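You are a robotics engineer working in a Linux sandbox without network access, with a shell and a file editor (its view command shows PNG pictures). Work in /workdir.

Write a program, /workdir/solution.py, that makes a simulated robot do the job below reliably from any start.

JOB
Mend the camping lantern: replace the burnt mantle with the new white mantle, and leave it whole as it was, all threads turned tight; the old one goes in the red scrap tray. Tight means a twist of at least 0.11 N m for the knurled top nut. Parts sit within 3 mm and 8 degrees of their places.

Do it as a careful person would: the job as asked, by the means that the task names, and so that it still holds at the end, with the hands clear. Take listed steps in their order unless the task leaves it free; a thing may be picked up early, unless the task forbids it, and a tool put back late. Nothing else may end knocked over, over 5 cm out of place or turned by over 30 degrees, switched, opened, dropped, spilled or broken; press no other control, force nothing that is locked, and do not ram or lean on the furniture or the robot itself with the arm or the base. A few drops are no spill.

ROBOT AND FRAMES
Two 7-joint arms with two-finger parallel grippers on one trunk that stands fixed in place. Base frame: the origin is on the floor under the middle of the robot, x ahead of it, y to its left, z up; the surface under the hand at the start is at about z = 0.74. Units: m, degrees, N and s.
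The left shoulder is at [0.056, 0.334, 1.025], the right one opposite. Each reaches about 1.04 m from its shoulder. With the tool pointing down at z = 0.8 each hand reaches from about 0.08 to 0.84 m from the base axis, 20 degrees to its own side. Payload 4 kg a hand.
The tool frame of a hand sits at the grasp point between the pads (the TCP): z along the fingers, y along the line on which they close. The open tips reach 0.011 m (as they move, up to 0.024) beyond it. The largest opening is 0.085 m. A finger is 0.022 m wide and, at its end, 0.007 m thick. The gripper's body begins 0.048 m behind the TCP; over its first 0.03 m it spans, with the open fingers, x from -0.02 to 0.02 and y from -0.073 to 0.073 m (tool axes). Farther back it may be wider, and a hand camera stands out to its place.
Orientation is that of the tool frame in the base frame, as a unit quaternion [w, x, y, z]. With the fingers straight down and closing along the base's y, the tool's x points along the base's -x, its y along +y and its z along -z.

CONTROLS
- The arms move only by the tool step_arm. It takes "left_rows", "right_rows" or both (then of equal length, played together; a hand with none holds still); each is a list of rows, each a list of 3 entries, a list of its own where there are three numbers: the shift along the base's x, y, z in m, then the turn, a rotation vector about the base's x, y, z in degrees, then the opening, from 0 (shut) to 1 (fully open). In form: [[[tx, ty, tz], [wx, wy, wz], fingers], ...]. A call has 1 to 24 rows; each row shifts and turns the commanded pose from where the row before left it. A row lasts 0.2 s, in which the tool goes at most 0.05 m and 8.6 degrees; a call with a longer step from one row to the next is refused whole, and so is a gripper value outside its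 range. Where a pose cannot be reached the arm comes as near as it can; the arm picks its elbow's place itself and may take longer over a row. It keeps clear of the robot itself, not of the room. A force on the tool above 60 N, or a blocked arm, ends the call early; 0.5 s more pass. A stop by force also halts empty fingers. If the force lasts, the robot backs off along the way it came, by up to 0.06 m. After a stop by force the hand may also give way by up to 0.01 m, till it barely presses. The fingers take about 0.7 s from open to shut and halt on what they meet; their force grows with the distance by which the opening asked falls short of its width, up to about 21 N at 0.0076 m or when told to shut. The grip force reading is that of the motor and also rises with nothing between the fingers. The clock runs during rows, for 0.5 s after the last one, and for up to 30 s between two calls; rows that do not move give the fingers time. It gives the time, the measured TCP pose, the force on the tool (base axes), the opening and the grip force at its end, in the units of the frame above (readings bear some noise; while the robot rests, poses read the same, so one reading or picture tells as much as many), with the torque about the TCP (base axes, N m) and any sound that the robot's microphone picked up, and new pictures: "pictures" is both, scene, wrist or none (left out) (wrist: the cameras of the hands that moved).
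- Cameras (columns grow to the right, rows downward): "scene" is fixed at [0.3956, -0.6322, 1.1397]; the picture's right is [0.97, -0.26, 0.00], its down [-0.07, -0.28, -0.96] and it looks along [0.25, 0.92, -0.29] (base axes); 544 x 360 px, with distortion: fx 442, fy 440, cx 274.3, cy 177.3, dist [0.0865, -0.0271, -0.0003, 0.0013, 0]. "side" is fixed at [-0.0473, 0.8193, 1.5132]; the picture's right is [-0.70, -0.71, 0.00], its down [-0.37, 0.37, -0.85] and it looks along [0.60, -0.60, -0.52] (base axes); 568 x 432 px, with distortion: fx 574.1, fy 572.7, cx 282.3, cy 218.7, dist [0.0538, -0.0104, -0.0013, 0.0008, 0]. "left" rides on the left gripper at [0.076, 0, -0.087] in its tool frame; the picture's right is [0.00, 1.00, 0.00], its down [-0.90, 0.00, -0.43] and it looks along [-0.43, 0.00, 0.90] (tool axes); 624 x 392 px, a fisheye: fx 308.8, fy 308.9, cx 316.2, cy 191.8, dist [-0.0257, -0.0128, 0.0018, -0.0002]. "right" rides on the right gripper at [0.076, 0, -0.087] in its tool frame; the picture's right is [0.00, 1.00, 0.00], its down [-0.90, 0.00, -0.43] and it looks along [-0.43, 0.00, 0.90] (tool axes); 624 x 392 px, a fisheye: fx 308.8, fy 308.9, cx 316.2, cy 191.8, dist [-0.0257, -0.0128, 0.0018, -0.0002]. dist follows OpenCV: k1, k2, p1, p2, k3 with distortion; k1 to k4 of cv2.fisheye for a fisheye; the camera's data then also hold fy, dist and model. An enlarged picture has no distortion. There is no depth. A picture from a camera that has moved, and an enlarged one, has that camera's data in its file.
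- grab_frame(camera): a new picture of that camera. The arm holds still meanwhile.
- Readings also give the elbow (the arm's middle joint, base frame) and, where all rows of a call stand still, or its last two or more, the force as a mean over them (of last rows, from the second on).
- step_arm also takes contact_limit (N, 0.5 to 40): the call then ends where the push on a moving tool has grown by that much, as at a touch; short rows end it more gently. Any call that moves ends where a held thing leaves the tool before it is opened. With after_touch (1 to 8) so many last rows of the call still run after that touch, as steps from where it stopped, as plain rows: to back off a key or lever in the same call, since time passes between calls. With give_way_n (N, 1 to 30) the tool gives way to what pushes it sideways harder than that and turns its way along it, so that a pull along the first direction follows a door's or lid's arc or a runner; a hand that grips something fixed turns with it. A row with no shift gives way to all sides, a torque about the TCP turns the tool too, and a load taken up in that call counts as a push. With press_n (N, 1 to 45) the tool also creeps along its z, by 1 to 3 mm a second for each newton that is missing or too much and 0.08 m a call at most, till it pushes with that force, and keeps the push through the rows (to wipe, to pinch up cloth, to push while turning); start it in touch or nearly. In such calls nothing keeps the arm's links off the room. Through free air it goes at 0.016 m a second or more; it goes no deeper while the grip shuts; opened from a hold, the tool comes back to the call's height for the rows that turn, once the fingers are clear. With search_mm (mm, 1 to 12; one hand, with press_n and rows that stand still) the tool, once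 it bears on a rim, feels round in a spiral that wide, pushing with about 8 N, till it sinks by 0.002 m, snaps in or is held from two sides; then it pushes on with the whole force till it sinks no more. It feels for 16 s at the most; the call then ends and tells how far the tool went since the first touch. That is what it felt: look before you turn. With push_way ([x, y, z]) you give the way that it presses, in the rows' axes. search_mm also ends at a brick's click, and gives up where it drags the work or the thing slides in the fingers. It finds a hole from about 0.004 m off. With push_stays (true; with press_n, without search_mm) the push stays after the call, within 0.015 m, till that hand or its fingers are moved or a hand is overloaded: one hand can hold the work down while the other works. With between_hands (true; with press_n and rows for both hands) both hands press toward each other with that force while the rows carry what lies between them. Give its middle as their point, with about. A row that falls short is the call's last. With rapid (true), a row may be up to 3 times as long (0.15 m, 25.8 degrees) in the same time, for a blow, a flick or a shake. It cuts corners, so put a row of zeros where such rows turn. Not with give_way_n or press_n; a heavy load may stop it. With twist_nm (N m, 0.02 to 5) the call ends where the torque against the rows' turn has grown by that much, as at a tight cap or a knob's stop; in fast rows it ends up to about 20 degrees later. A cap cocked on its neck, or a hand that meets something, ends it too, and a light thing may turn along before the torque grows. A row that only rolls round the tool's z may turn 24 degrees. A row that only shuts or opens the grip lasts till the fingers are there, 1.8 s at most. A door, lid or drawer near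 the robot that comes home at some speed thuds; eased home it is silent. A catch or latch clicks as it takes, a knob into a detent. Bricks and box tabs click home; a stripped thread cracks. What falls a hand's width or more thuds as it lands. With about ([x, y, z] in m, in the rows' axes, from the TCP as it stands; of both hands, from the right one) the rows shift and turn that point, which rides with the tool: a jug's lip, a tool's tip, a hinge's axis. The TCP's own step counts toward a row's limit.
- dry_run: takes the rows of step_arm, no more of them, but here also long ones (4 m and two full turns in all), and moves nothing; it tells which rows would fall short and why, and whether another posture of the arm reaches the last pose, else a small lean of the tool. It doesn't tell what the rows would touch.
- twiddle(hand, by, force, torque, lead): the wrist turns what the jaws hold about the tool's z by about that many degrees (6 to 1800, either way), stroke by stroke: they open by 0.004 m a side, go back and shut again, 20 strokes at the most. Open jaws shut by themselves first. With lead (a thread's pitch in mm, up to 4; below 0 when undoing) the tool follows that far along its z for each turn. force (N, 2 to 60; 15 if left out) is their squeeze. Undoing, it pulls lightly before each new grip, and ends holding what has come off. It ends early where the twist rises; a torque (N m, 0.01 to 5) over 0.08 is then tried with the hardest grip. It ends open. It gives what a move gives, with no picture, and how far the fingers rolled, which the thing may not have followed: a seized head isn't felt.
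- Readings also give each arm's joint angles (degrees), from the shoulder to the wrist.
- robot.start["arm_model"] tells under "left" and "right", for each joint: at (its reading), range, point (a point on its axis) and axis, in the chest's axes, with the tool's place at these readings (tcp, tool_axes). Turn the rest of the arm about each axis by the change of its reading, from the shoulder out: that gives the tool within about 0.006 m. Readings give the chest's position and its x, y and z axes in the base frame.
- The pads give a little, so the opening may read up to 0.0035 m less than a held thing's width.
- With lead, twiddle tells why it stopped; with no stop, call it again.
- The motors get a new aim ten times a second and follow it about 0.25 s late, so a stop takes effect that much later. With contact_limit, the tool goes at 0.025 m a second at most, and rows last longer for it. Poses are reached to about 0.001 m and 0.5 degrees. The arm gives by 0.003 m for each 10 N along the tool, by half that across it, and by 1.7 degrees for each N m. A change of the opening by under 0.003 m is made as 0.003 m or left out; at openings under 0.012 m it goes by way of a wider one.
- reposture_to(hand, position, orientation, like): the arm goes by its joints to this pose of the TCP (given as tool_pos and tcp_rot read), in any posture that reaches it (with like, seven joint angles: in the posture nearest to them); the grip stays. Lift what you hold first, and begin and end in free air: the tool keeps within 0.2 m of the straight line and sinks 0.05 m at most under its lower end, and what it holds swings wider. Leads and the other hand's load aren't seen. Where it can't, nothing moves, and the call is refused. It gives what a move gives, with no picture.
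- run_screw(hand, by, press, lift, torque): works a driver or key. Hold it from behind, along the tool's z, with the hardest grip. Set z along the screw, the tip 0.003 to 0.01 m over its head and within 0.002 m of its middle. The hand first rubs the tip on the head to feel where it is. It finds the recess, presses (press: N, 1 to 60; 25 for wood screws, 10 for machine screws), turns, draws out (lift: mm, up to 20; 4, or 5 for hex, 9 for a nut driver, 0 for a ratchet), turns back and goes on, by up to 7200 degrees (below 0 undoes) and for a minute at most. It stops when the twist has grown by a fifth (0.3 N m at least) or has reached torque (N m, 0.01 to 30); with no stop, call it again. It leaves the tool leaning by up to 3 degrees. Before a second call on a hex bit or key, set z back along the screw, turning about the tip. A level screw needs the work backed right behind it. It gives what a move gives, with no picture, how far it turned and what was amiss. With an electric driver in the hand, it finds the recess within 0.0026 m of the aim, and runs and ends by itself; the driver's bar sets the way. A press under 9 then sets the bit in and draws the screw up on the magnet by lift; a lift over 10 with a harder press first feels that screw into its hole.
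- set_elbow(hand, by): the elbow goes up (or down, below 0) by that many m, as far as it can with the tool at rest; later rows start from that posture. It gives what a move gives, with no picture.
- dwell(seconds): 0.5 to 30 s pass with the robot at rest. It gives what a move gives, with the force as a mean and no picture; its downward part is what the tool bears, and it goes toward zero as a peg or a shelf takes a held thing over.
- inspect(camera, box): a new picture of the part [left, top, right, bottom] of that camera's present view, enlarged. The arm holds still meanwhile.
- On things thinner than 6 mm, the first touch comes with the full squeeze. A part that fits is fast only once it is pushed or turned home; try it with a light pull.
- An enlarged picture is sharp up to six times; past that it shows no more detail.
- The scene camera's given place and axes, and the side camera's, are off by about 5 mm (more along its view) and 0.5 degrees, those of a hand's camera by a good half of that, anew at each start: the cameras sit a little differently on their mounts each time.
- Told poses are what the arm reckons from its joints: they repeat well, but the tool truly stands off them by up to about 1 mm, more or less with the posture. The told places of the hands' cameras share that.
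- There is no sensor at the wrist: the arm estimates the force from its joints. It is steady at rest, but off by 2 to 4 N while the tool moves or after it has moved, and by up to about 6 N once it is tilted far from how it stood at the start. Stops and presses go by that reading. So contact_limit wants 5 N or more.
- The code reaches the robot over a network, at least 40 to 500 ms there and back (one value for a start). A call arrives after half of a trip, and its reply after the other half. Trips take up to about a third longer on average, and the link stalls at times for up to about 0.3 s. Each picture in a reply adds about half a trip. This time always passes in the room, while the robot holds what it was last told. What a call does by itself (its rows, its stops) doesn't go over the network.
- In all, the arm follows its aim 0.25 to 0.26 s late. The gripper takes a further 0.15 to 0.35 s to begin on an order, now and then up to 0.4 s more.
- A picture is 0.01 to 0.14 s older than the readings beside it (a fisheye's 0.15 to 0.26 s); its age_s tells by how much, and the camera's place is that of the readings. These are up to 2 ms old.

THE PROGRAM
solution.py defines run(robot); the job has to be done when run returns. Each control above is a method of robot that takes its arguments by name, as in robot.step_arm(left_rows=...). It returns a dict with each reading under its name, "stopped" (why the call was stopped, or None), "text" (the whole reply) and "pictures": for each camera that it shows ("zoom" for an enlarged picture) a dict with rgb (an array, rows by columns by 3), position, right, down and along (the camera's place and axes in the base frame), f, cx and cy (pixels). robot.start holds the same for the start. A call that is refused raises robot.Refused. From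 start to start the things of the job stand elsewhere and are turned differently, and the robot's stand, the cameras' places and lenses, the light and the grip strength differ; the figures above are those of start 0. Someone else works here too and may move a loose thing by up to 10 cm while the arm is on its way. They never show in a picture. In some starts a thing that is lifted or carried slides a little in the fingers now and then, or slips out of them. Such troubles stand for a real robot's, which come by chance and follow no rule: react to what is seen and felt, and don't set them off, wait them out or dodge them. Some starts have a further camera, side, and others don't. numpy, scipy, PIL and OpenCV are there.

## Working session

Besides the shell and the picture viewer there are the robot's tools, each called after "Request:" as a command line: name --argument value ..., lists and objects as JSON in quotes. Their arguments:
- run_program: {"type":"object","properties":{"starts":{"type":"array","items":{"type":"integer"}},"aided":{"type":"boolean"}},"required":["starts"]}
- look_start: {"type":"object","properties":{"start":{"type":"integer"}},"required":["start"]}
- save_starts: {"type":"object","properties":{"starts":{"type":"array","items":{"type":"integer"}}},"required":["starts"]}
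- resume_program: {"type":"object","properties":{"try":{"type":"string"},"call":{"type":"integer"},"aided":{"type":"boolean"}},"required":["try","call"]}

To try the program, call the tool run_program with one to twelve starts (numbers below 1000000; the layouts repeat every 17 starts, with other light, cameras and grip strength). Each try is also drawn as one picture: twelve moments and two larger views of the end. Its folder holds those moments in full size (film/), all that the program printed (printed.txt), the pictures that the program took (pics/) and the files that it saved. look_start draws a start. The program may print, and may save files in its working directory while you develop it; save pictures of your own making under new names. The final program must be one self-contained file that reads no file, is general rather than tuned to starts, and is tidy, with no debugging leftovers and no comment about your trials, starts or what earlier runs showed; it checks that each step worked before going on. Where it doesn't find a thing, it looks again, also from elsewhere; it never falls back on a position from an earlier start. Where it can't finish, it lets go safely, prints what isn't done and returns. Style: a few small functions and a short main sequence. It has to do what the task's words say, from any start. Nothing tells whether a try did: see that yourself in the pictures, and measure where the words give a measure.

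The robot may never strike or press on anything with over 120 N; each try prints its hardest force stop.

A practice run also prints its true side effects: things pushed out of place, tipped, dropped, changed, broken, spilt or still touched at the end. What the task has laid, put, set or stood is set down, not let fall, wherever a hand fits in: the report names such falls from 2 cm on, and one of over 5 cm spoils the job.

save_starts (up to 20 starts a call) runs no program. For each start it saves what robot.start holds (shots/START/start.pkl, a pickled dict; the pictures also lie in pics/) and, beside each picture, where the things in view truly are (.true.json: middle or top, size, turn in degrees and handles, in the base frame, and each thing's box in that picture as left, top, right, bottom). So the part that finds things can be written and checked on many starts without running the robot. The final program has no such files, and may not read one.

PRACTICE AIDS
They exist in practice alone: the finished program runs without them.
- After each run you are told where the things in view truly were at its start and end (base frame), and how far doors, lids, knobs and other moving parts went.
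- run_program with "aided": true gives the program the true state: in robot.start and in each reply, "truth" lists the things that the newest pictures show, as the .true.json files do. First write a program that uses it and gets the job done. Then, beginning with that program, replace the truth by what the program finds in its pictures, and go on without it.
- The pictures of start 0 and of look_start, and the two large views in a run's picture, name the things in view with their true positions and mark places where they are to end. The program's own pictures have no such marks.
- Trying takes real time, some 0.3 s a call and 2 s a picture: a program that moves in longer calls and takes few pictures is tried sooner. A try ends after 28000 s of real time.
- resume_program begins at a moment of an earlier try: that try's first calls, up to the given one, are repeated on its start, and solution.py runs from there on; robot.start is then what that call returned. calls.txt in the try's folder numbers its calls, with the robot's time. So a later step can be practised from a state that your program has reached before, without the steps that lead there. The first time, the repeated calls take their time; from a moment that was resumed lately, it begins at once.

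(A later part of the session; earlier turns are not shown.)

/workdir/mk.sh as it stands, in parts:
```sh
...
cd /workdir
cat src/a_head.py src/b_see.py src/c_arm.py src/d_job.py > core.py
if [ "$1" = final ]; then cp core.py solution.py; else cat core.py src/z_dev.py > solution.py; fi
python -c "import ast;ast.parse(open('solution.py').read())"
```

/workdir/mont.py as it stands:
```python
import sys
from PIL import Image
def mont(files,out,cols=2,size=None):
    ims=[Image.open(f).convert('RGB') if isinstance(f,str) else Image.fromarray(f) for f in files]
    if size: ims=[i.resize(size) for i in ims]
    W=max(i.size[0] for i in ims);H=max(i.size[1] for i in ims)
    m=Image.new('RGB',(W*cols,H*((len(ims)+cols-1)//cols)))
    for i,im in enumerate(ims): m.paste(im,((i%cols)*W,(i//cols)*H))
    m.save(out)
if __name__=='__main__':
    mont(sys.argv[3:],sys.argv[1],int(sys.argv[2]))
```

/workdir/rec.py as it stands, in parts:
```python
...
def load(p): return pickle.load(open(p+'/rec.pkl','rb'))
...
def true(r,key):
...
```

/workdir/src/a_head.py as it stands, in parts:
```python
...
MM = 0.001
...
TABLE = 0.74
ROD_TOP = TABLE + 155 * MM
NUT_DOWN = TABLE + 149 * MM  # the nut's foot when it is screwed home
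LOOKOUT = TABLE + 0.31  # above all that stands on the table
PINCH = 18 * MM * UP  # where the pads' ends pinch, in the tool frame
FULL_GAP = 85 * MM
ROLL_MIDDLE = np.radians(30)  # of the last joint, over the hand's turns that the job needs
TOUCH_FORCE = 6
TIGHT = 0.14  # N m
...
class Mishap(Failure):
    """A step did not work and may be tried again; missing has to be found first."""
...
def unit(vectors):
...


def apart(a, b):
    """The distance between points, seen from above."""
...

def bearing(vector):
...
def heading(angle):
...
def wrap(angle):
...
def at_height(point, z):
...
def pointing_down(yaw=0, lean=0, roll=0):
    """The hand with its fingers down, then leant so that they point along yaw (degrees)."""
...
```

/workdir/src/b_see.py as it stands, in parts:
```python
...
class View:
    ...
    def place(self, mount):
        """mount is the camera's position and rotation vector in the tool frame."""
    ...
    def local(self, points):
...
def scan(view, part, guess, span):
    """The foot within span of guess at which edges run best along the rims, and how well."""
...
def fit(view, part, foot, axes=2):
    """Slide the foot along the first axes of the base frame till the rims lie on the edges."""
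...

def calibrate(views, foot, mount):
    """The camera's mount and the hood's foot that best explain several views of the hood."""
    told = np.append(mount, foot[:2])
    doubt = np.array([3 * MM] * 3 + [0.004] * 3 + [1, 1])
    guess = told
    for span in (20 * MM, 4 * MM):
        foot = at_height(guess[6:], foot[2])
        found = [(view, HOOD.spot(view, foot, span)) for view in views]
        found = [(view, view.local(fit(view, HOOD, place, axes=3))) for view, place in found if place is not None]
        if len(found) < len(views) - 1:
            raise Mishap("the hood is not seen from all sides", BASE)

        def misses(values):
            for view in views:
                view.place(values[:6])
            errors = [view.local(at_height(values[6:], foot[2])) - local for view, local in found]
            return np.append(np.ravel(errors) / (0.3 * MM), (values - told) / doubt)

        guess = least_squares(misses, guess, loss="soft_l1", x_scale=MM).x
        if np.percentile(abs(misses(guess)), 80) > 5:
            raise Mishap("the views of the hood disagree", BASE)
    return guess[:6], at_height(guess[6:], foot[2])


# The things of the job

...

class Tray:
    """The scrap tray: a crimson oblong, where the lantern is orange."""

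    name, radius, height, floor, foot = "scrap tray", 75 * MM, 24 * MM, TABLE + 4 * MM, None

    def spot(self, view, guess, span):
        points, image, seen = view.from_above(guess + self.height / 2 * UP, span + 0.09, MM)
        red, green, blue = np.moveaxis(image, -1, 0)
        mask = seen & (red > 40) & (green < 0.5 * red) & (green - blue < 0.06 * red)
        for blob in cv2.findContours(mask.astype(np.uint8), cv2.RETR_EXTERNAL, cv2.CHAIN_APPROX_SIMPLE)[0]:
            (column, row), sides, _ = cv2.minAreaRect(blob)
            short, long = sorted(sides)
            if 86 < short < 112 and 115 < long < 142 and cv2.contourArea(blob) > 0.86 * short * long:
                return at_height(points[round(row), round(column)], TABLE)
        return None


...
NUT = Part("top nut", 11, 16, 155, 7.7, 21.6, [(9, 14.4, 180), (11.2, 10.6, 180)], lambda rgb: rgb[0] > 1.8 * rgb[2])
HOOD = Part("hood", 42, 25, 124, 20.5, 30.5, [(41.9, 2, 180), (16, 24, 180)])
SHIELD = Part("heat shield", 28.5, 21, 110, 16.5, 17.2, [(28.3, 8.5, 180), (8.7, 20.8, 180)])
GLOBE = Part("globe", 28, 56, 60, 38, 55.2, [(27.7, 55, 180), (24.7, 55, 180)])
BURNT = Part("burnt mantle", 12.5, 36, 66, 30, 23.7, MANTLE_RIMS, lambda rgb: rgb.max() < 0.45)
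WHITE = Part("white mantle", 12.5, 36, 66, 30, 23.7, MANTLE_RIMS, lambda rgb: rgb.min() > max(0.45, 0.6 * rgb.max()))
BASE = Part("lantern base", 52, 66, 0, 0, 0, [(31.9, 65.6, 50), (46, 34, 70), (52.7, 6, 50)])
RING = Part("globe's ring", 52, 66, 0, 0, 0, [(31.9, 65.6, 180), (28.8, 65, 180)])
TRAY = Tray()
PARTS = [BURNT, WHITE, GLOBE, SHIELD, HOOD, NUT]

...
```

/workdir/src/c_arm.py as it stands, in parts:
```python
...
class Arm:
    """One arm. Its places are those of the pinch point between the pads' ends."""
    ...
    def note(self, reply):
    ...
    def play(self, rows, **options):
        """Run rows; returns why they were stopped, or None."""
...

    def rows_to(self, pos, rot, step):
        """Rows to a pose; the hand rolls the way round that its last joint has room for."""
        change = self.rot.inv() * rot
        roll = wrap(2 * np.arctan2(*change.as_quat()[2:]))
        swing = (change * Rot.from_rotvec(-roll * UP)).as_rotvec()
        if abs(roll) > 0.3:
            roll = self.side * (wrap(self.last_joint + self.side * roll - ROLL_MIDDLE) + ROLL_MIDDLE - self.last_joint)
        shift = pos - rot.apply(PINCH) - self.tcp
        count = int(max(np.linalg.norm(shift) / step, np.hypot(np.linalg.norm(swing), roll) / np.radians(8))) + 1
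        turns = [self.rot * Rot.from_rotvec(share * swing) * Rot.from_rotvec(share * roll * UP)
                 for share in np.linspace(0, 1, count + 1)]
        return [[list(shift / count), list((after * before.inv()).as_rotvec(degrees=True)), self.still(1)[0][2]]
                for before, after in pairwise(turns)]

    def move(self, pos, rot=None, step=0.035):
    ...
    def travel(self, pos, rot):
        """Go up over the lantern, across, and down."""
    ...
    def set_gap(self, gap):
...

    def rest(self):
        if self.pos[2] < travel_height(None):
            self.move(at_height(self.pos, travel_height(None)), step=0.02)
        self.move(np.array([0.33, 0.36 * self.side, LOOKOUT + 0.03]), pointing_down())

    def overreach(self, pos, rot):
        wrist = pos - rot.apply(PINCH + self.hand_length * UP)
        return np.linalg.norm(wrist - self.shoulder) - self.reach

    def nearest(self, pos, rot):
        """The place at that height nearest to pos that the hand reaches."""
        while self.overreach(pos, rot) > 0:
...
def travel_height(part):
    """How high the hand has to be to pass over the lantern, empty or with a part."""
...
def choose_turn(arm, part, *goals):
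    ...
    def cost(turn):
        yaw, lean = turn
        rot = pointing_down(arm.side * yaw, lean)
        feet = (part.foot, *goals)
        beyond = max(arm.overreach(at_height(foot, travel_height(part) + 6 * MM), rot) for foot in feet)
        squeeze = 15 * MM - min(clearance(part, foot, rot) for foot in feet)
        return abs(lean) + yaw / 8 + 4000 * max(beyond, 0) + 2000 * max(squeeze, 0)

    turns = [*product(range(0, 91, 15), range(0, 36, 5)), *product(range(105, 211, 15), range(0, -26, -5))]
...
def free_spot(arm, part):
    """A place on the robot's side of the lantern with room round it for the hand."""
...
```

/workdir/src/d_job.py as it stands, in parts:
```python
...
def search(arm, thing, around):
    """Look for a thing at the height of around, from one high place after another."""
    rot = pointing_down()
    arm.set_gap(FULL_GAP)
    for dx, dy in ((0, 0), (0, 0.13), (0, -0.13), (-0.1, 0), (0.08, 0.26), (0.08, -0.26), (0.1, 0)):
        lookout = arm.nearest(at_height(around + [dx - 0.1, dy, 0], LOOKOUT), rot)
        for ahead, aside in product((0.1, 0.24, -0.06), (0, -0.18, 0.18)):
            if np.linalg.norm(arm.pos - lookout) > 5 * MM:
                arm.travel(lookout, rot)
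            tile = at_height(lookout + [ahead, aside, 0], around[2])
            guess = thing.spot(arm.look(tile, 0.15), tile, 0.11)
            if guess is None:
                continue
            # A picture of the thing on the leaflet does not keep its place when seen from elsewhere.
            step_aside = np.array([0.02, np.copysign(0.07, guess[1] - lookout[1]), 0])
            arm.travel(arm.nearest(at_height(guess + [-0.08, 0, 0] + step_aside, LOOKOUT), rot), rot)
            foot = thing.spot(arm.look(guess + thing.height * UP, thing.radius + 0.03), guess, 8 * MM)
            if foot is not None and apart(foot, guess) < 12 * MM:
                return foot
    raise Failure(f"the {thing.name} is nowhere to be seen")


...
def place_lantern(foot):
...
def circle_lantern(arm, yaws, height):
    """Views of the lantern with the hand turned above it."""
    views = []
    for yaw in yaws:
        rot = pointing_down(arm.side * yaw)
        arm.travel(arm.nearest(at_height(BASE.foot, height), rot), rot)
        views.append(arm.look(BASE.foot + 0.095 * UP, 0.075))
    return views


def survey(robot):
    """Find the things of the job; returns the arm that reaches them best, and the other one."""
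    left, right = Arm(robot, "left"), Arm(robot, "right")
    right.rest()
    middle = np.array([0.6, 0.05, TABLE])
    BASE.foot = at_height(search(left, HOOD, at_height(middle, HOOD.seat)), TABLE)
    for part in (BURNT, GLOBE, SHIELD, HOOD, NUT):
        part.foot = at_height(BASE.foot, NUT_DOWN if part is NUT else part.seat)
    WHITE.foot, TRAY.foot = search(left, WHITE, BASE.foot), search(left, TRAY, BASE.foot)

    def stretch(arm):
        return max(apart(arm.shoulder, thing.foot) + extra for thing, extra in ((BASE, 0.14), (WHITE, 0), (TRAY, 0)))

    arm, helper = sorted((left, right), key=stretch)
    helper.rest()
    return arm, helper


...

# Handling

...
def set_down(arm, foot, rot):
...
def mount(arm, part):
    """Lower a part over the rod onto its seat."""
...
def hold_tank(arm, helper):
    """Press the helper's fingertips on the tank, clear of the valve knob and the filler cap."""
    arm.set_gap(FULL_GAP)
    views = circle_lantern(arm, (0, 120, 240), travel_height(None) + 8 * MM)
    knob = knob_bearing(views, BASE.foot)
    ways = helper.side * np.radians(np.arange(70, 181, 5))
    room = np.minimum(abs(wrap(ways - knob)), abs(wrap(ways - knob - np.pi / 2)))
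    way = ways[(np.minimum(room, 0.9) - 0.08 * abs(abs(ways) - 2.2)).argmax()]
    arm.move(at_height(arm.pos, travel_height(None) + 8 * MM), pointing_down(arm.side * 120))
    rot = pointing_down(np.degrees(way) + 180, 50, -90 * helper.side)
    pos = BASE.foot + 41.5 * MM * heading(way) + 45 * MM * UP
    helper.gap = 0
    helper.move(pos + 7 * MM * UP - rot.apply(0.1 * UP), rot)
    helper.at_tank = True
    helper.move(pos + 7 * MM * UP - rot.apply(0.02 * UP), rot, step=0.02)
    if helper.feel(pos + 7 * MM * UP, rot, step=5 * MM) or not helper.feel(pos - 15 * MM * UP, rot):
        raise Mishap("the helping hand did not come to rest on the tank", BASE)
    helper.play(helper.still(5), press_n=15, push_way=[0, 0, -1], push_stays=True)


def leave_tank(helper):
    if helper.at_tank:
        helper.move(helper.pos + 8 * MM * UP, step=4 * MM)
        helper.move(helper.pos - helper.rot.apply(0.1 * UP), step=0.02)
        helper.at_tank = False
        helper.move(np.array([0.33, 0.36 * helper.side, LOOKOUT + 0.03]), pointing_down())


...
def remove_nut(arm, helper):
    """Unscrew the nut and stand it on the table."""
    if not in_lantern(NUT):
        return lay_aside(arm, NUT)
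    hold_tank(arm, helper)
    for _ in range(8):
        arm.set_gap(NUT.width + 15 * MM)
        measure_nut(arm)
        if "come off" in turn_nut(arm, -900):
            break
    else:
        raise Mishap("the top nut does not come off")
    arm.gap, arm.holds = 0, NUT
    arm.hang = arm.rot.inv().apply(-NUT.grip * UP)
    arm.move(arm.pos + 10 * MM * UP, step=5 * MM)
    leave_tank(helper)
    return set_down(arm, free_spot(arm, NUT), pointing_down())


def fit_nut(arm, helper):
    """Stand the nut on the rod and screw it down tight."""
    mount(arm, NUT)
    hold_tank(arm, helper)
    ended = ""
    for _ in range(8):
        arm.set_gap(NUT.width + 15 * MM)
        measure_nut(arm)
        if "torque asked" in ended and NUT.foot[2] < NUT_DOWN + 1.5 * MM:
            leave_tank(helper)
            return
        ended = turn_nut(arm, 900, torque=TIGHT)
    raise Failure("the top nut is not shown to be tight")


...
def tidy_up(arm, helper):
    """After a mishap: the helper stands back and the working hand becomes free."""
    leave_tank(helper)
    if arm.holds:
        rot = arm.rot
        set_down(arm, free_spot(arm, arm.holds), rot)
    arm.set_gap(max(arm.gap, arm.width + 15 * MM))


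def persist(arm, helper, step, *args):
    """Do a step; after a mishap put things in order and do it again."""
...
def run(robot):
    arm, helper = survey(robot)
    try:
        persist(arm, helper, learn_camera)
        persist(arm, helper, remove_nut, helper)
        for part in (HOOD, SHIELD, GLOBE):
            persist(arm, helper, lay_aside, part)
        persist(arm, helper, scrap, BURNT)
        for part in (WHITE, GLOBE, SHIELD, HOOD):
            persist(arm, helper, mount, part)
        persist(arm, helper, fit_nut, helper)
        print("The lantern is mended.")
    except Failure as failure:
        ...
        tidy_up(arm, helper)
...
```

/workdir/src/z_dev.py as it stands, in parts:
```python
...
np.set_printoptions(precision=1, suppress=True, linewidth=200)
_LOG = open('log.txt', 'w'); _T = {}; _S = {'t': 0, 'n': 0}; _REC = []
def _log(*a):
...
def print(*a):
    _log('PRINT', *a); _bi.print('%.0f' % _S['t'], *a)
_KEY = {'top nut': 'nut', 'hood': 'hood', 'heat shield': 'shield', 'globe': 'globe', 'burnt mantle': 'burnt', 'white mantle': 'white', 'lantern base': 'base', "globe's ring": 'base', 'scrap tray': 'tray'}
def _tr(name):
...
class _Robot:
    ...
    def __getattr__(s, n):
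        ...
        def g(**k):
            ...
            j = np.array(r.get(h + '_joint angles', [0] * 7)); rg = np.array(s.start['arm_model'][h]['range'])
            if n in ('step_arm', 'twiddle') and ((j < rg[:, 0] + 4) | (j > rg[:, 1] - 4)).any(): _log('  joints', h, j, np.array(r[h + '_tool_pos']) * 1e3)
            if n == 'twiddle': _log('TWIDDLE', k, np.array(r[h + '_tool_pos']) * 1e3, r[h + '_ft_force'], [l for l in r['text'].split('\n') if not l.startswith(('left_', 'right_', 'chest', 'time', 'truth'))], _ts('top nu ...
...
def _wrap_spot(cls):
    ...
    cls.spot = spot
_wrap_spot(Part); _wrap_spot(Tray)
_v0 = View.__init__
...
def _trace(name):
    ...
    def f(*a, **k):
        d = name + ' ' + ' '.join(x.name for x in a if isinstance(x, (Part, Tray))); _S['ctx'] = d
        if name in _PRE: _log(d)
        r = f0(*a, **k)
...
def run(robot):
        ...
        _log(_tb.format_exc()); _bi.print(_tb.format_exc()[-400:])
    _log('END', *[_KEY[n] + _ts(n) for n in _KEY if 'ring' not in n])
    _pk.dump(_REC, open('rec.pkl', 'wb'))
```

View /workdir/v/a.png

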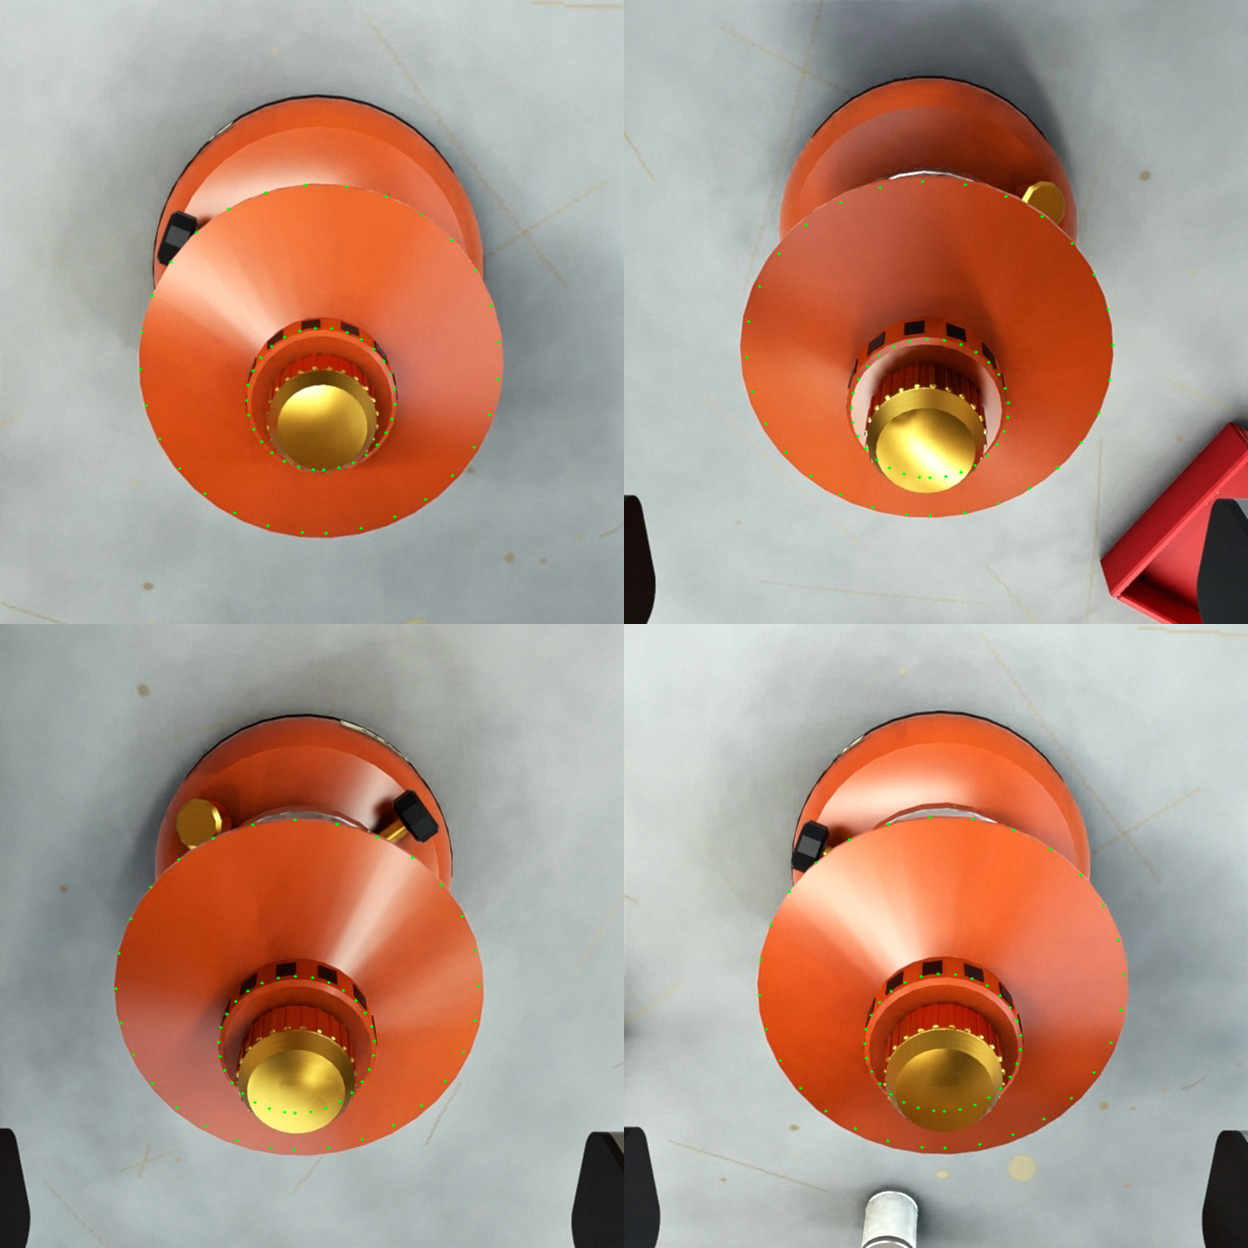

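```bash
cd /workdir && cat > kin.py <<'EOF'
import pickle,numpy as np
from scipy.spatial.transform import Rotation as Rot
from scipy.optimize import least_squares
np.set_printoptions(precision=2,suppress=True,linewidth=200)
S=pickle.load(open('shots/0/start.pkl','rb'))
def fk(name,q):
    m=S['arm_model'][name]; R=Rot.identity(); t=np.zeros(3); pts=[]
    for a0,p,ax,a in zip(m['at'],m['point'],m['axis'],q):
        p=np.array(p); pts.append(R.apply(p)+t)
        r=Rot.from_rotvec(np.radians(a-a0)*np.array(ax)); t=t+R.apply(p-r.apply(p)); R=R*r
    return R.apply(m['tcp'])+t+S['chest position'], R*Rot.from_matrix(np.array(m['tool_axes']).T), np.array(pts)+S['chest position']
def ik(name,pos,rot,j3=0,q0=None):
    q0=np.array([30,30,j3,70,0,80,60.]) if q0 is None else q0
    def f(x):
        q=np.insert(x,2,j3); p,r,_=fk(name,q); return np.r_[(p-pos)*10,(r*rot.inv()).as_rotvec()]
    o=least_squares(f,np.delete(q0,2),x_scale=50); q=np.insert(o.x,2,j3); return (q+180)%360-180,o.cost
if __name__=='__main__':
    import core
    for n in ('left','right'):
        print(np.array(S['arm_model'][n]['axis']),np.array(S['arm_model'][n]['point']))
        p,r,_=fk(n,S[n+'_joint angles']); print(p,r.as_quat())
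    for name,side in (('right',-1),):
        for L in ((.604,.16),(.736,.213),(.53,.26),(.6,0.0),(.53,0),(.74,0)):
            for way in (70,100,130,180):
                w=side*np.radians(way); out=[]
                for roll in (-90*side,90*side):
                    rot=core.pointing_down(np.degrees(w)+180,50,roll)
                    pos=np.r_[L,.785]+.0415*core.heading(w)-rot.apply(core.PINCH)
                    q,c=ik(name,pos,rot); out.append('%s %.0e'%(q.round(),c))
                print(L,way,*out)
EOF
python kin.py
```

```text
[[ 0.    0.   -1.  ]
 [-0.67  0.74  0.  ]
 [ 0.33  0.29  0.9 ]
 [ 0.45  0.79 -0.42]
 [ 0.87 -0.5   0.  ]
 [ 0.5   0.87  0.  ]
 [ 0.    0.   -1.  ]] [[ 0.06  0.33 -0.13]
 [ 0.06  0.33  0.  ]
 [ 0.12  0.4   0.19]
 [ 0.19  0.46  0.38]
 [ 0.36  0.35  0.38]
 [ 0.46  0.3   0.38]
 [ 0.46  0.3   0.22]]
[0.46 0.3  1.1 ] [0. 1. 0. 0.]
[[ 0.    0.    1.  ]
 [-0.11  0.99  0.  ]
 [-0.32 -0.04 -0.95]
 [-0.58  0.8   0.17]
 [-0.8  -0.59  0.07]
 [-0.59  0.8  -0.  ]
 [ 0.    0.    1.  ]] [[ 0.06 -0.33 -0.13]
 [ 0.06 -0.34  0.  ]
 [ 0.13 -0.33  0.2 ]
 [ 0.19 -0.32  0.4 ]
 [ 0.36 -0.19  0.39]
 [ 0.44 -0.13  0.38]
 [ 0.44 -0.13  0.21]]
[ 0.44 -0.13  1.09] [-0.  1. -0.  0.]
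(0.604, 0.16) 70 [  18.   73.    0.   45.  -53.   73. -156.] 8e-16 [ 18.  73.   0.  45. -53.  73.  24.] 3e-19
(0.604, 0.16) 100 [ 22.  57.   0.  88.  93. -40.  42.] 6e-18 [ 22.  57.   0.  88. -87.  40.  42.] 1e-19
(0.604, 0.16) 130 [ 37.  51.   0. 107.  21. -29.  80.] 3e-22 [  37.   51.    0.  107. -159.   29.   80.] 2e-24
(0.604, 0.16) 180 [ 63.  59.   0.  84.  80.  44. -38.] 1e-25 [ 63.  59.   0.  84.  80.  44. 142.] 9e-30
(0.736, 0.213) 70 [  20.   93.    0.    0.  -50.   74. -178.] 4e-02 [ 20.  93.   0.   0. -50.  74.   2.] 4e-02
(0.736, 0.213) 100 [  22.   73.    0.   47.  -61.   48. -174.] 1e-19 [ 22.  73.   0.  47. -61.  48.   6.] 2e-23
(0.736, 0.213) 130 [ 33.  61.   0.  76.  66. -14.  36.] 3e-20 [  33.   61.    0.   76. -115.   14.   36.] 1e-26
(0.736, 0.213) 180 [55. 71.  0. 51. 63. 44. -7.] 3e-25 [ 55.  71.   0.  51.  63.  44. 173.] 1e-18
(0.53, 0.26) 70 [  29.   69.    0.   56.  -59.   62. -156.] 4e-20 [ 29.  69.   0.  56. -59.  62.  24.] 8e-18
(0.53, 0.26) 100 [ 36.  56.   0.  92.  78. -33.  47.] 7e-19 [  36.   56.    0.   92. -103.   33.   47.] 4e-16
(0.53, 0.26) 130 [ 52.  52.   0. 103.  -4. -26.  92.] 6e-22 [ 52.  52.   0. 103.  -4. -26. -88.] 2e-25
(0.53, 0.26) 180 [ 73.  65.   0.  67.  65.  54. -27.] 4e-17 [ 73.  65.   0.  67.  66.  54. 153.] 1e-28
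(0.6, 0.0) 70 [   5.   68.    0.   59.  -49.   77. -143.] 2e-17 [  5.  68.   0.  59. -49.  77.  37.] 2e-24
(0.6, 0.0) 100 [  5.  54.   0.  97. 100. -49.  52.] 7e-28 [  5.  54.   0.  97. -80.  49.  52.] 5e-17
(0.6, 0.0) 130 [ 17.  48.   0. 122.  39. -42.  82.] 1e-25 [  17.   48.    0.  122. -141.   42.   82.] 3e-17
(0.6, 0.0) 180 [ 53.  50.   0. 113. 113.  41. -69.] 9e-23 [ 53.  50.   0. 113. 113.  41. 110.] 6e-24
(0.53, 0) 70 [   5.   60.    0.   79.  -53.   69. -133.] 3e-24 [  5.  60.   0.  79. -53.  69.  47.] 4e-26
(0.53, 0) 100 [  6.  50.   0. 112.  90. -48.  66.] 8e-16 [  6.  50.   0. 112. -90.  48.  66.] 1e-26
(0.53, 0) 130 [ 20.  47.   0. 134.  29. -51.  91.] 9e-24 [  20.   47.    0.  134. -151.   51.   91.] 2e-24
(0.53, 0) 180 [ 62.  48.   0. 121. -71. -46. 104.] 4e-20 [ 62.  48.   0. 121. 109.  46. 104.] 8e-24
(0.74, 0) 70 [   4.   92.    0.    0.  -49.   93. -168.] 1e-02 [  4.  92.   0.   0. -49.  93.  12.] 1e-02
(0.74, 0) 100 [  4.  66.   0.  62. 117. -57.  26.] 5e-28 [  4.  66.   0.  62. -63.  57.  26.] 4e-15
(0.74, 0) 130 [ 12.  55.   0.  95.  68. -31.  52.] 2e-18 [  12.   55.    0.   95. -113.   31.   53.] 6e-20
(0.74, 0) 180 [ 40.  55.   0.  94. -71. -32. 130.] 1e-22 [ 40.  55.   0.  93. 108.  31. 130.] 2e-28
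```

```bash
cd /workdir && python mont.py v/a.png 2 runs/012_start0/film/$(ls runs/012_start0/film | sed -n 3p) runs/012_start8/film/$(ls runs/012_start8/film | sed -n 11p) shots/5/pics/000_scene.png shots/0/pics/000_side.png; ls runs/012_start0/film
```

```text
00_0s.png
01_17s.png
02_38s.png
03_59s.png
04_83s.png
05_107s.png
06_129s.png
07_163s.png
08_196s.png
09_404s.png
10_501s.png
11_564s.png
```

View /workdir/v/a.png

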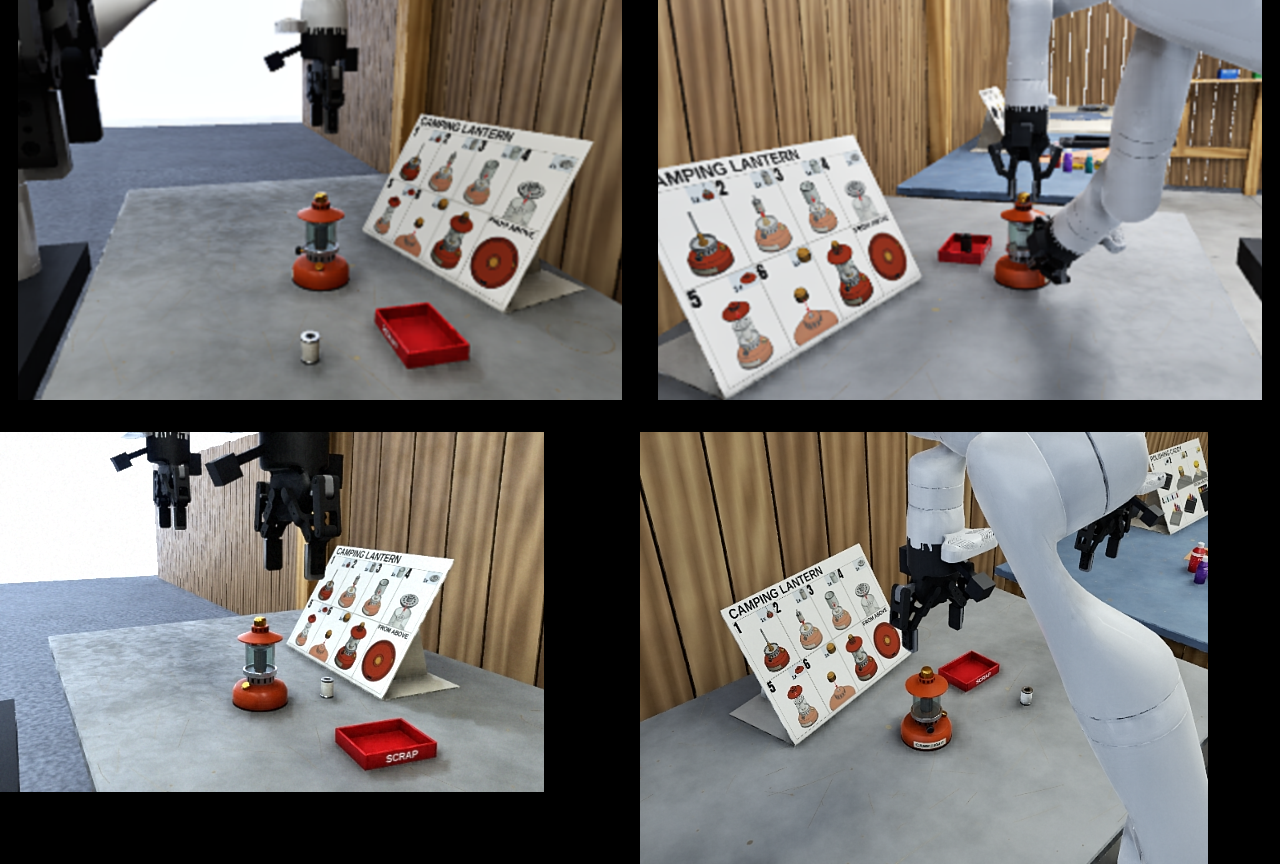

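```bash
cd /workdir && awk '/mount white/{p=1} /mount top nut/{p=0} p' runs/012_start15/log.txt | grep -v "take\|let_go\|leave_tank" | cut -c1-150 | head -48; grep -h "joints" runs/012_start{8,13,15}/log.txt | cut -c1-120 | awk 'NR%3==0' | head -20
```

```text
 215  467.2 mount white mantle
 215  467.2   turn [  0. 165.   0.]
 219  473.7   spot white mantle span 20 sc 0.85 [749.2  39.  740. ] d [-2.2  1.9] err [-1.8  0. ] T(751 39 740.0 t0 y-27)
 222  476.7   spot white mantle span 4 sc 0.72 [752.4  38.4 740. ] d [ 3.2 -0.6] err [ 1.4 -0.6] T(751 39 740.0 t0 y-27)
 225  479.8   note_hold [ 9.6 -0.1 31.6] w 23.0
 228  484.4   spot white mantle span 4 sc 0.69 [581.2  60.2 902.8] d [0.3 0. ] err [1.2 0.2] T(580 60 903.0 t1 y-21)
 228  484.4   check_hold [ 9.3 -0.1 31.7] w 23.0
 229  484.4   spot lantern base span 8 sc 0.91 [582.  61. 740.] d [-0.1  0.3] err [-0.  1.] T(582 60 740.0 t0 y-22)
 238  500.4   stop left [579.4  60.4 856.7] [1.4, -0.8, 0.8] stopped in row 10 (left hand): the force on the to 
 241  504.0   spot white mantle span 10 sc 0.58 [581.6  60.8 806. ] d [-1.6  0.5] err [-0.4 -0.2] T(582 61 806.0 t0 y-25)
 241  504.0 mount globe
 241  504.0   turn yaw 0
 245  509.5   spot globe span 20 sc 0.63 [ 460.7 -121.5  740. ] d [ 0.1 -0.1] err [0.7 0.5] T(460 -122 740.0 t0 y-18)
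 248  513.2   spot globe span 4 sc 0.48 [ 464.1 -121.2  740. ] d [3.4 0.3] err [4.1 0.8] T(460 -122 740.0 t0 y-18)
 256  521.8   note_hold [ 0.8  0.1 38.2] w 54.2
 259  526.8   spot globe span 4 sc 0.44 [579.5  60.6 903.9] d [-2.2 -0.4] err [ 0.5 -0.4] T(579 61 904.0 t0 y-18)
 259  526.8 PRINT Trying again: the globe slid in the fingers.
 259  526.8 set_down 
 262  534.0   stop left [ 462.9 -119.9  796.1] [-1.3, 0.9, -0.2] stopped in row 12 (left hand): the force on the to 
 265  537.1   spot globe span 10 sc 0.59 [ 459.4 -119.7  740. ] d [-3.  -0.4] err [0.4 0.3] T(459 -120 740.0 t0 y-18)
 266  538.9 mount globe
 266  538.9   turn yaw 0
 269  541.6   spot globe span 20 sc 0.61 [ 459.7 -119.9  740. ] d [ 0.3 -0.2] err [0.7 0.1] T(459 -120 740.0 t0 y-18)
 272  545.3   spot globe span 4 sc 0.58 [ 460.8 -119.7  740. ] d [1.1 0.2] err [1.8 0.3] T(459 -120 740.0 t0 y-18)
 280  553.4   note_hold [-0.   0.1 37.8] w 54.2
 283  558.4   spot globe span 4 sc 0.42 [581.9  61.9 904.7] d [-0.2 -0.1] err [0.9 0.9] T(581 61 905.0 t0 y-18)
 283  558.4   check_hold [ 0.1  0.1 37.8] w 54.2
 284  558.4   spot lantern base span 8 sc 0.91 [582.   60.9 740. ] d [-0.  -0.1] err [-0.   0.9] T(582 60 740.0 t0 y-22)
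 293  574.6   stop left [582.9  60.8 856. ] [-1.2, 0.8, 1.4] stopped in row 8 (left hand): the force on the too 
 296  578.5   spot globe span 10 sc 0.61 [582.4  60.6 800. ] d [-0.2 -0.4] err [ 0.4 -0.4] T(582 61 800.0 t0 y-17)
 296  578.5 mount heat shield
 296  578.5   turn yaw 0
 300  584.0   spot heat shield span 20 sc 0.13 None   T(608 200 740.0 t0 y-20)
 300  584.0 PRINT Trying again: the heat shield is not where it was.
 301  585.8 find_again heat shield
 301  585.8 search globe's ring
 305  592.0   spot globe's ring span 110 sc 0.63 [581.7  60.3 740. ] d [-0.2 -0.6] err [-0.3  0.3] T(582 60 740.0 t0 y-22)
 307  593.8   spot globe's ring span 8 sc 0.66 [583.3  61.4 740. ] d [1.5 1.1] err [1.3 1.4] T(582 60 740.0 t0 y-22)
 308  593.8   spot heat shield span 5 sc 0.16 None   T(608 200 740.0 t0 y-20)
 308  593.8 search heat shield
 311  597.7   spot heat shield span 110 sc 0.77 [608.6 200.3 740. ] d [ 67.4 -19.9] err [0.6 0.3] T(608 200 740.0 t0 y-20)
 313  599.9   spot heat shield span 8 sc 0.64 [608.5 202.7 740. ] d [-0.2  2.5] err [0.5 2.7] T(608 200 740.0 t0 y-20)
 313  599.9 mount heat shield
 313  599.9   turn yaw 0
 317  605.4   spot heat shield span 20 sc 0.79 [608.9 200.2 740. ] d [ 0.4 -2.5] err [0.9 0.2] T(608 200 740.0 t0 y-20)
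 320  608.4   spot heat shield span 4 sc 0.71 [609.2 199.9 740. ] d [ 0.3 -0.3] err [ 1.2 -0.1] T(608 200 740.0 t0 y-20)
 322  610.4   note_hold [ 0.3 -0.2 16.2] w 16.8
 325  615.0   spot heat shield span 4 sc 0.70 [583.   60.4 904.7] d [ 0.2 -0.2] err [ 1.  -0.6] T(582 61 904.0 t1 y-20)
 350  864.5   joints left [ 49.8 -10.8  47.  103.3   7.6  84.  175.3] [ 330.4  360.6 1098.6]
 106  323.5   joints right [ 51.2 -11.   47.6 103.5   8.3  83.9 175.1] [ 330.5 -360.2 1097.5]
  40   28.6   joints right [ 50.7 -10.8  47.5 103.2   7.9  84.3 175.5] [ 329.8 -360.5 1098.9]
```

```bash
cd /workdir && cat > ed.py <<'EOF'
A,B,C,D,Z='src/a_head.py','src/b_see.py','src/c_arm.py','src/d_job.py','src/z_dev.py'
def sub(fn, a, b):
    s=open(fn).read(); assert s.count(a)==1, (fn,s.count(a),a); open(fn,'w').write(s.replace(a,b))
def between(fn,a,b,new):
    s=open(fn).read(); i=s.index(a); j=s.index(b,i+1) if b else len(s); open(fn,'w').write(s[:i]+new+s[j:])
EOF
python - <<'EOF'
from ed import *
sub(A,'ROLL_MIDDLE = np.radians(30)  # of the last joint, over the hand\'s turns that the job needs\n','')
between(B,'def calibrate(','# The things of the job','''def calibrate(views, foot, mount):
    """The camera's mount and the hood's foot that best explain several views of the hood."""
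    found = [(view, LANTERN.spot(view, foot, 25 * MM)) for view in views]
    found = [(view, view.local(place)) for view, place in found if place is not None]
    if len(found) < len(views) - 1:
        raise Mishap("the hood is not seen from all sides")
    told = np.append(mount, foot[:2])
    doubt = np.array([3 * MM] * 3 + [0.004] * 3 + [1, 1])

    def misses(values):
        for view in views:
            view.place(values[:6])
        errors = [view.local(at_height(values[6:], HOOD.seat)) - local for view, local in found]
        return np.append(np.ravel(errors) / (0.3 * MM), (values - told) / doubt)

    best = least_squares(misses, told, loss="soft_l1", x_scale=MM).x
    if np.percentile(abs(misses(best)), 80) > 4:
        raise Mishap("the views of the hood disagree")
    return best[:6], at_height(best[6:], HOOD.seat)


''')
sub(B,'''class Tray:
''','''class Lantern:
    """The whole lantern, known by its hood even to a camera that sits some mm off its mount."""

    name, radius, height = "lantern", 42 * MM, 25 * MM

    def spot(self, view, guess, span):
        found = [scan(view, HOOD, at_height(guess, HOOD.seat + rise * MM), span) for rise in range(-12, 13, 4)]
        foot, score = max(found, key=lambda place: place[1])
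        return fit(view, HOOD, foot, axes=3) if score > 0.5 else None


class Tray:
''')
sub(B,"TRAY = Tray()\n","LANTERN, TRAY = Lantern(), Tray()\n")
sub(C,'''            roll = self.side * (wrap(self.last_joint + self.side * roll - ROLL_MIDDLE) + ROLL_MIDDLE - self.last_joint)
''','''            unrolled = self.last_joint + self.inward(self.pos) - self.inward(pos)
            roll = self.side * (wrap(unrolled + self.side * roll) - unrolled)
''')
sub(C,'''    def rows_to(self''','''    def inward(self, pos):
        """The angle by which the arm swings toward the robot's middle to get to pos."""
        return -self.side * bearing(pos - self.shoulder)

    def least_yaw(self, pos):
        """The hand has to turn by so many degrees at pos to keep its last joint off the stop."""
        return max(0, 25 - np.degrees(self.inward(pos)))

    def upright(self, pos, yaw=0):
        """The hand pointing down at pos, turned by yaw beyond the least."""
        return pointing_down(self.side * (self.least_yaw(pos) + yaw))

    def rows_to(self''')
between(C,'    def rest(self)','    def overreach','''    def rest(self):
        """Stand back at the robot's side, with the elbow up and every joint far from its stops."""
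        pos, rot = np.array([0.44, 0.5 * self.side, LOOKOUT + 0.06]), pointing_down(self.side * 90)
        if self.pos[2] < travel_height(None):
            self.play(self.rows_to(at_height(self.pos, travel_height(None)), self.rot, 0.02))
        self.play(self.rows_to(pos, rot, 0.04))
        self.note(self.robot.reposture_to(hand=self.name, position=list(pos - rot.apply(PINCH)),
                                          orientation=list(rot.as_quat(scalar_first=True)),
                                          like=[-23, 15, 0, 75, 0, 90, 113]))

''')
sub(C,'''        return abs(lean) + yaw / 8 + 4000 * max(beyond, 0) + 2000 * max(squeeze, 0)
''','''        strain = max(arm.least_yaw(foot) for foot in feet) - yaw
        return abs(lean) + yaw / 8 + 4000 * max(beyond, 0) + 2000 * max(squeeze, 0) + 10 * max(strain, 0)
''')
sub(D,'''    rot = pointing_down()
    arm.set_gap(FULL_GAP)
    for dx''','''    arm.set_gap(FULL_GAP)
    for dx''')
sub(D,'''        lookout = arm.nearest(at_height(around + [dx - 0.1, dy, 0], LOOKOUT), rot)
''','''        lookout = arm.nearest(at_height(around + [dx - 0.1, dy, 0], LOOKOUT), pointing_down())
''')
sub(D,"                arm.travel(lookout, rot)\n","                arm.travel(lookout, arm.upright(lookout))\n")
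sub(D,"            arm.travel(arm.nearest(at_height(guess + [-0.08, 0, 0] + step_aside, LOOKOUT), rot), rot)\n",
"""            nearer = arm.nearest(at_height(guess + [-0.08, 0, 0] + step_aside, LOOKOUT), pointing_down())
            arm.travel(nearer, arm.upright(nearer))
""")
sub(D,"        rot = pointing_down(arm.side * yaw)\n        arm.travel(arm.nearest","        rot = arm.upright(BASE.foot, yaw)\n        arm.travel(arm.nearest")
between(D,'def survey(','# Handling','''def survey(arm):
    """Find the things of the job."""
    BASE.foot = at_height(search(arm, LANTERN, np.array([0.6, 0.05, HOOD.seat])), TABLE)
    for part in (BURNT, GLOBE, SHIELD, HOOD, NUT):
        part.foot = at_height(BASE.foot, NUT_DOWN if part is NUT else part.seat)
    WHITE.foot, TRAY.foot = search(arm, WHITE, BASE.foot), search(arm, TRAY, BASE.foot)


def stretch(arm):
    """How far the arm would have to reach out as the working one."""
    return max(apart(arm.shoulder, thing.foot) + extra for thing, extra in ((BASE, 0.14), (WHITE, 0), (TRAY, 0)))


def learn_camera(arm):
    """Work out how the hand's camera really sits on its mount."""
    place_lantern(search(arm, LANTERN, HOOD.foot))
    views = circle_lantern(arm, (0, 120, 240), ROD_TOP + 0.115)
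    views += circle_lantern(arm, (240, 180, 120, 60, 0), travel_height(None))
    arm.mount, foot = calibrate(views, HOOD.foot, arm.mount)
    place_lantern(foot)


''')
sub(D,"    rot = pointing_down(np.degrees(way) + 180, 50, -90 * helper.side)\n","    rot = pointing_down(np.degrees(way) + 180, 50, helper.side * (90 if abs(way) < 2 else -90))\n")
sub(D,"        helper.move(np.array([0.33, 0.36 * helper.side, LOOKOUT + 0.03]), pointing_down())\n","        helper.rest()\n")
sub(D,"    return set_down(arm, free_spot(arm, NUT), pointing_down())\n","    spot = free_spot(arm, NUT)\n    return set_down(arm, spot, arm.upright(spot))\n")
sub(D,"NUT.foot[2] < NUT_DOWN + 1.5 * MM","NUT.foot[2] < NUT_DOWN + 2 * MM")
sub(D,'''    arm.set_gap(max(arm.gap, arm.width + 15 * MM))
''','''    arm.set_gap(max(arm.gap, arm.width + 15 * MM))
    arm.rest()
    helper.rest()
''')
sub(D,'''    arm, helper = survey(robot)
    try:
''','''    arm, helper = Arm(robot, "left"), Arm(robot, "right")
    try:
        arm.rest()
        helper.rest()
        persist(arm, helper, survey)
        arm, helper = sorted((arm, helper), key=stretch)
        helper.rest()
''')
sub(Z,"_wrap_spot(Part); _wrap_spot(Tray)","_wrap_spot(Part); _wrap_spot(Tray); _wrap_spot(Lantern)")
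sub(Z,"_KEY = {","_KEY = {'lantern': 'hood', ")
sub(Z,"if 'ring' not in n]","if 'ring' not in n and n != 'lantern']")
sub(Z,"(Part, Tray))); _S['ctx'] = d\n","(Part, Tray, Lantern))); _S['ctx'] = d\n")
sub(Z,"            if n in ('step_arm', 'twiddle') and","""            if n != 'inspect': _J.append((_S['n'], _S['t'], _S.get('ctx'), n, h, j, r[h + '_tool_pos'], r[h + '_tcp_rot'], r[h + '_ft_force'], r[h + '_grip_width'], np.sum([x[0] for x in k.get(h + '_rows', [[[0, 0, 0]]])], axis=0), r.get('stopped')))
            if n in ('step_arm', 'twiddle') and""")
sub(Z,"_REC = []","_REC = []; _J = []")
sub(Z,"    _pk.dump(_REC, open('rec.pkl', 'wb'))","    _pk.dump(_REC, open('rec.pkl', 'wb')); _pk.dump(_J, open('moves.pkl', 'wb'))")
EOF
./mk.sh; cat > t4.py <<'EOF'
from rec import *
import time
for s in (0,8,13,15):
    R=load('runs/012_start%d'%s)
    L=[r for r in R if r['ctx'].startswith('learn')]
    for k in range(0,len(L),8):
        V=[view(r) for r in L[k:k+8]]; t=time.time()
        f=true(L[k],'hood')+[.004,-.003,0]
        m,foot=core.calibrate(V,f,L[0]['mount'])
        res=np.array([core.fit(v,core.HOOD,foot,3)-foot for v in V])*1e3
        print(s,(m-L[0]['mount'])[:3]*1e3,np.degrees(m-L[0]['mount'])[3:],foot*1e3,'res',res.mean(0),res.std(0),'%.1fs'%(time.time()-t))
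        N=[r for r in R if r['ctx'].startswith('measure_nut')][:2]
        A=np.zeros((3,3));b=np.zeros(3)
        for r in N:
            v=view(r);v.place(m);p=core.NUT.spot(v,core.at_height(foot,.889),.007,least=.3); ray=core.unit(p+[0,0,.013]-v.eye); P=np.eye(3)-np.outer(ray,ray);A+=P;b+=P@v.eye
        print('   nut',(np.linalg.solve(A,b)-[0,0,.013])*1e3)
EOF
python t4.py; python - <<'EOF'
from kin import *; import core
for n,s in (('left',1),('right',-1)):
    print(ik(n,np.array([.44,.5*s,1.11+.018]),core.pointing_down(s*90)))
EOF
```

```text
0 [3.53 1.1  0.35] [-0.21  0.12  0.03] [604.85 160.34 864.  ] res [0.05 0.02 0.09] [0.13 0.21 0.17] 5.6s
   nut [604.58 160.41 888.88]
8 [ 1.37  2.19 -2.14] [0.11 0.24 0.01] [ 605.54 -113.41  864.  ] res [ 0.   -0.05 -0.2 ] [0.21 0.18 0.22] 5.0s
   nut [ 605.49 -113.33  888.89]
13 [ 0.61  0.41 -0.1 ] [ 0.07  0.16 -0.24] [735.51 212.36 864.  ] res [ 0.01  0.01 -0.08] [0.18 0.16 0.15] 5.1s
   nut [735.75 212.29 889.14]
15 [-2.72  1.8   5.8 ] [ 0.14 -0.01 -0.03] [581.46  60.08 864.  ] res [ 0.02  0.03 -0.06] [0.2  0.19 0.26] 5.0s
   nut [581.44  60.04 888.68]
15 [-2.61  1.03  5.74] [-0.11  0.15  0.03] [581.55  60.19 864.  ] res [0.12 0.06 0.09] [0.43 0.36 0.46] 5.0s
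   nut [581.61  60.18 888.82]
(array([-24.27,  14.01,   0.  ,  75.17,  -0.  ,  90.81, 114.27]), np.float64(4.340472917016912e-24))
(array([-24.32,  14.02,   0.  ,  75.16,  -0.  ,  90.81, 114.32]), np.float64(3.907749295521602e-24))
```

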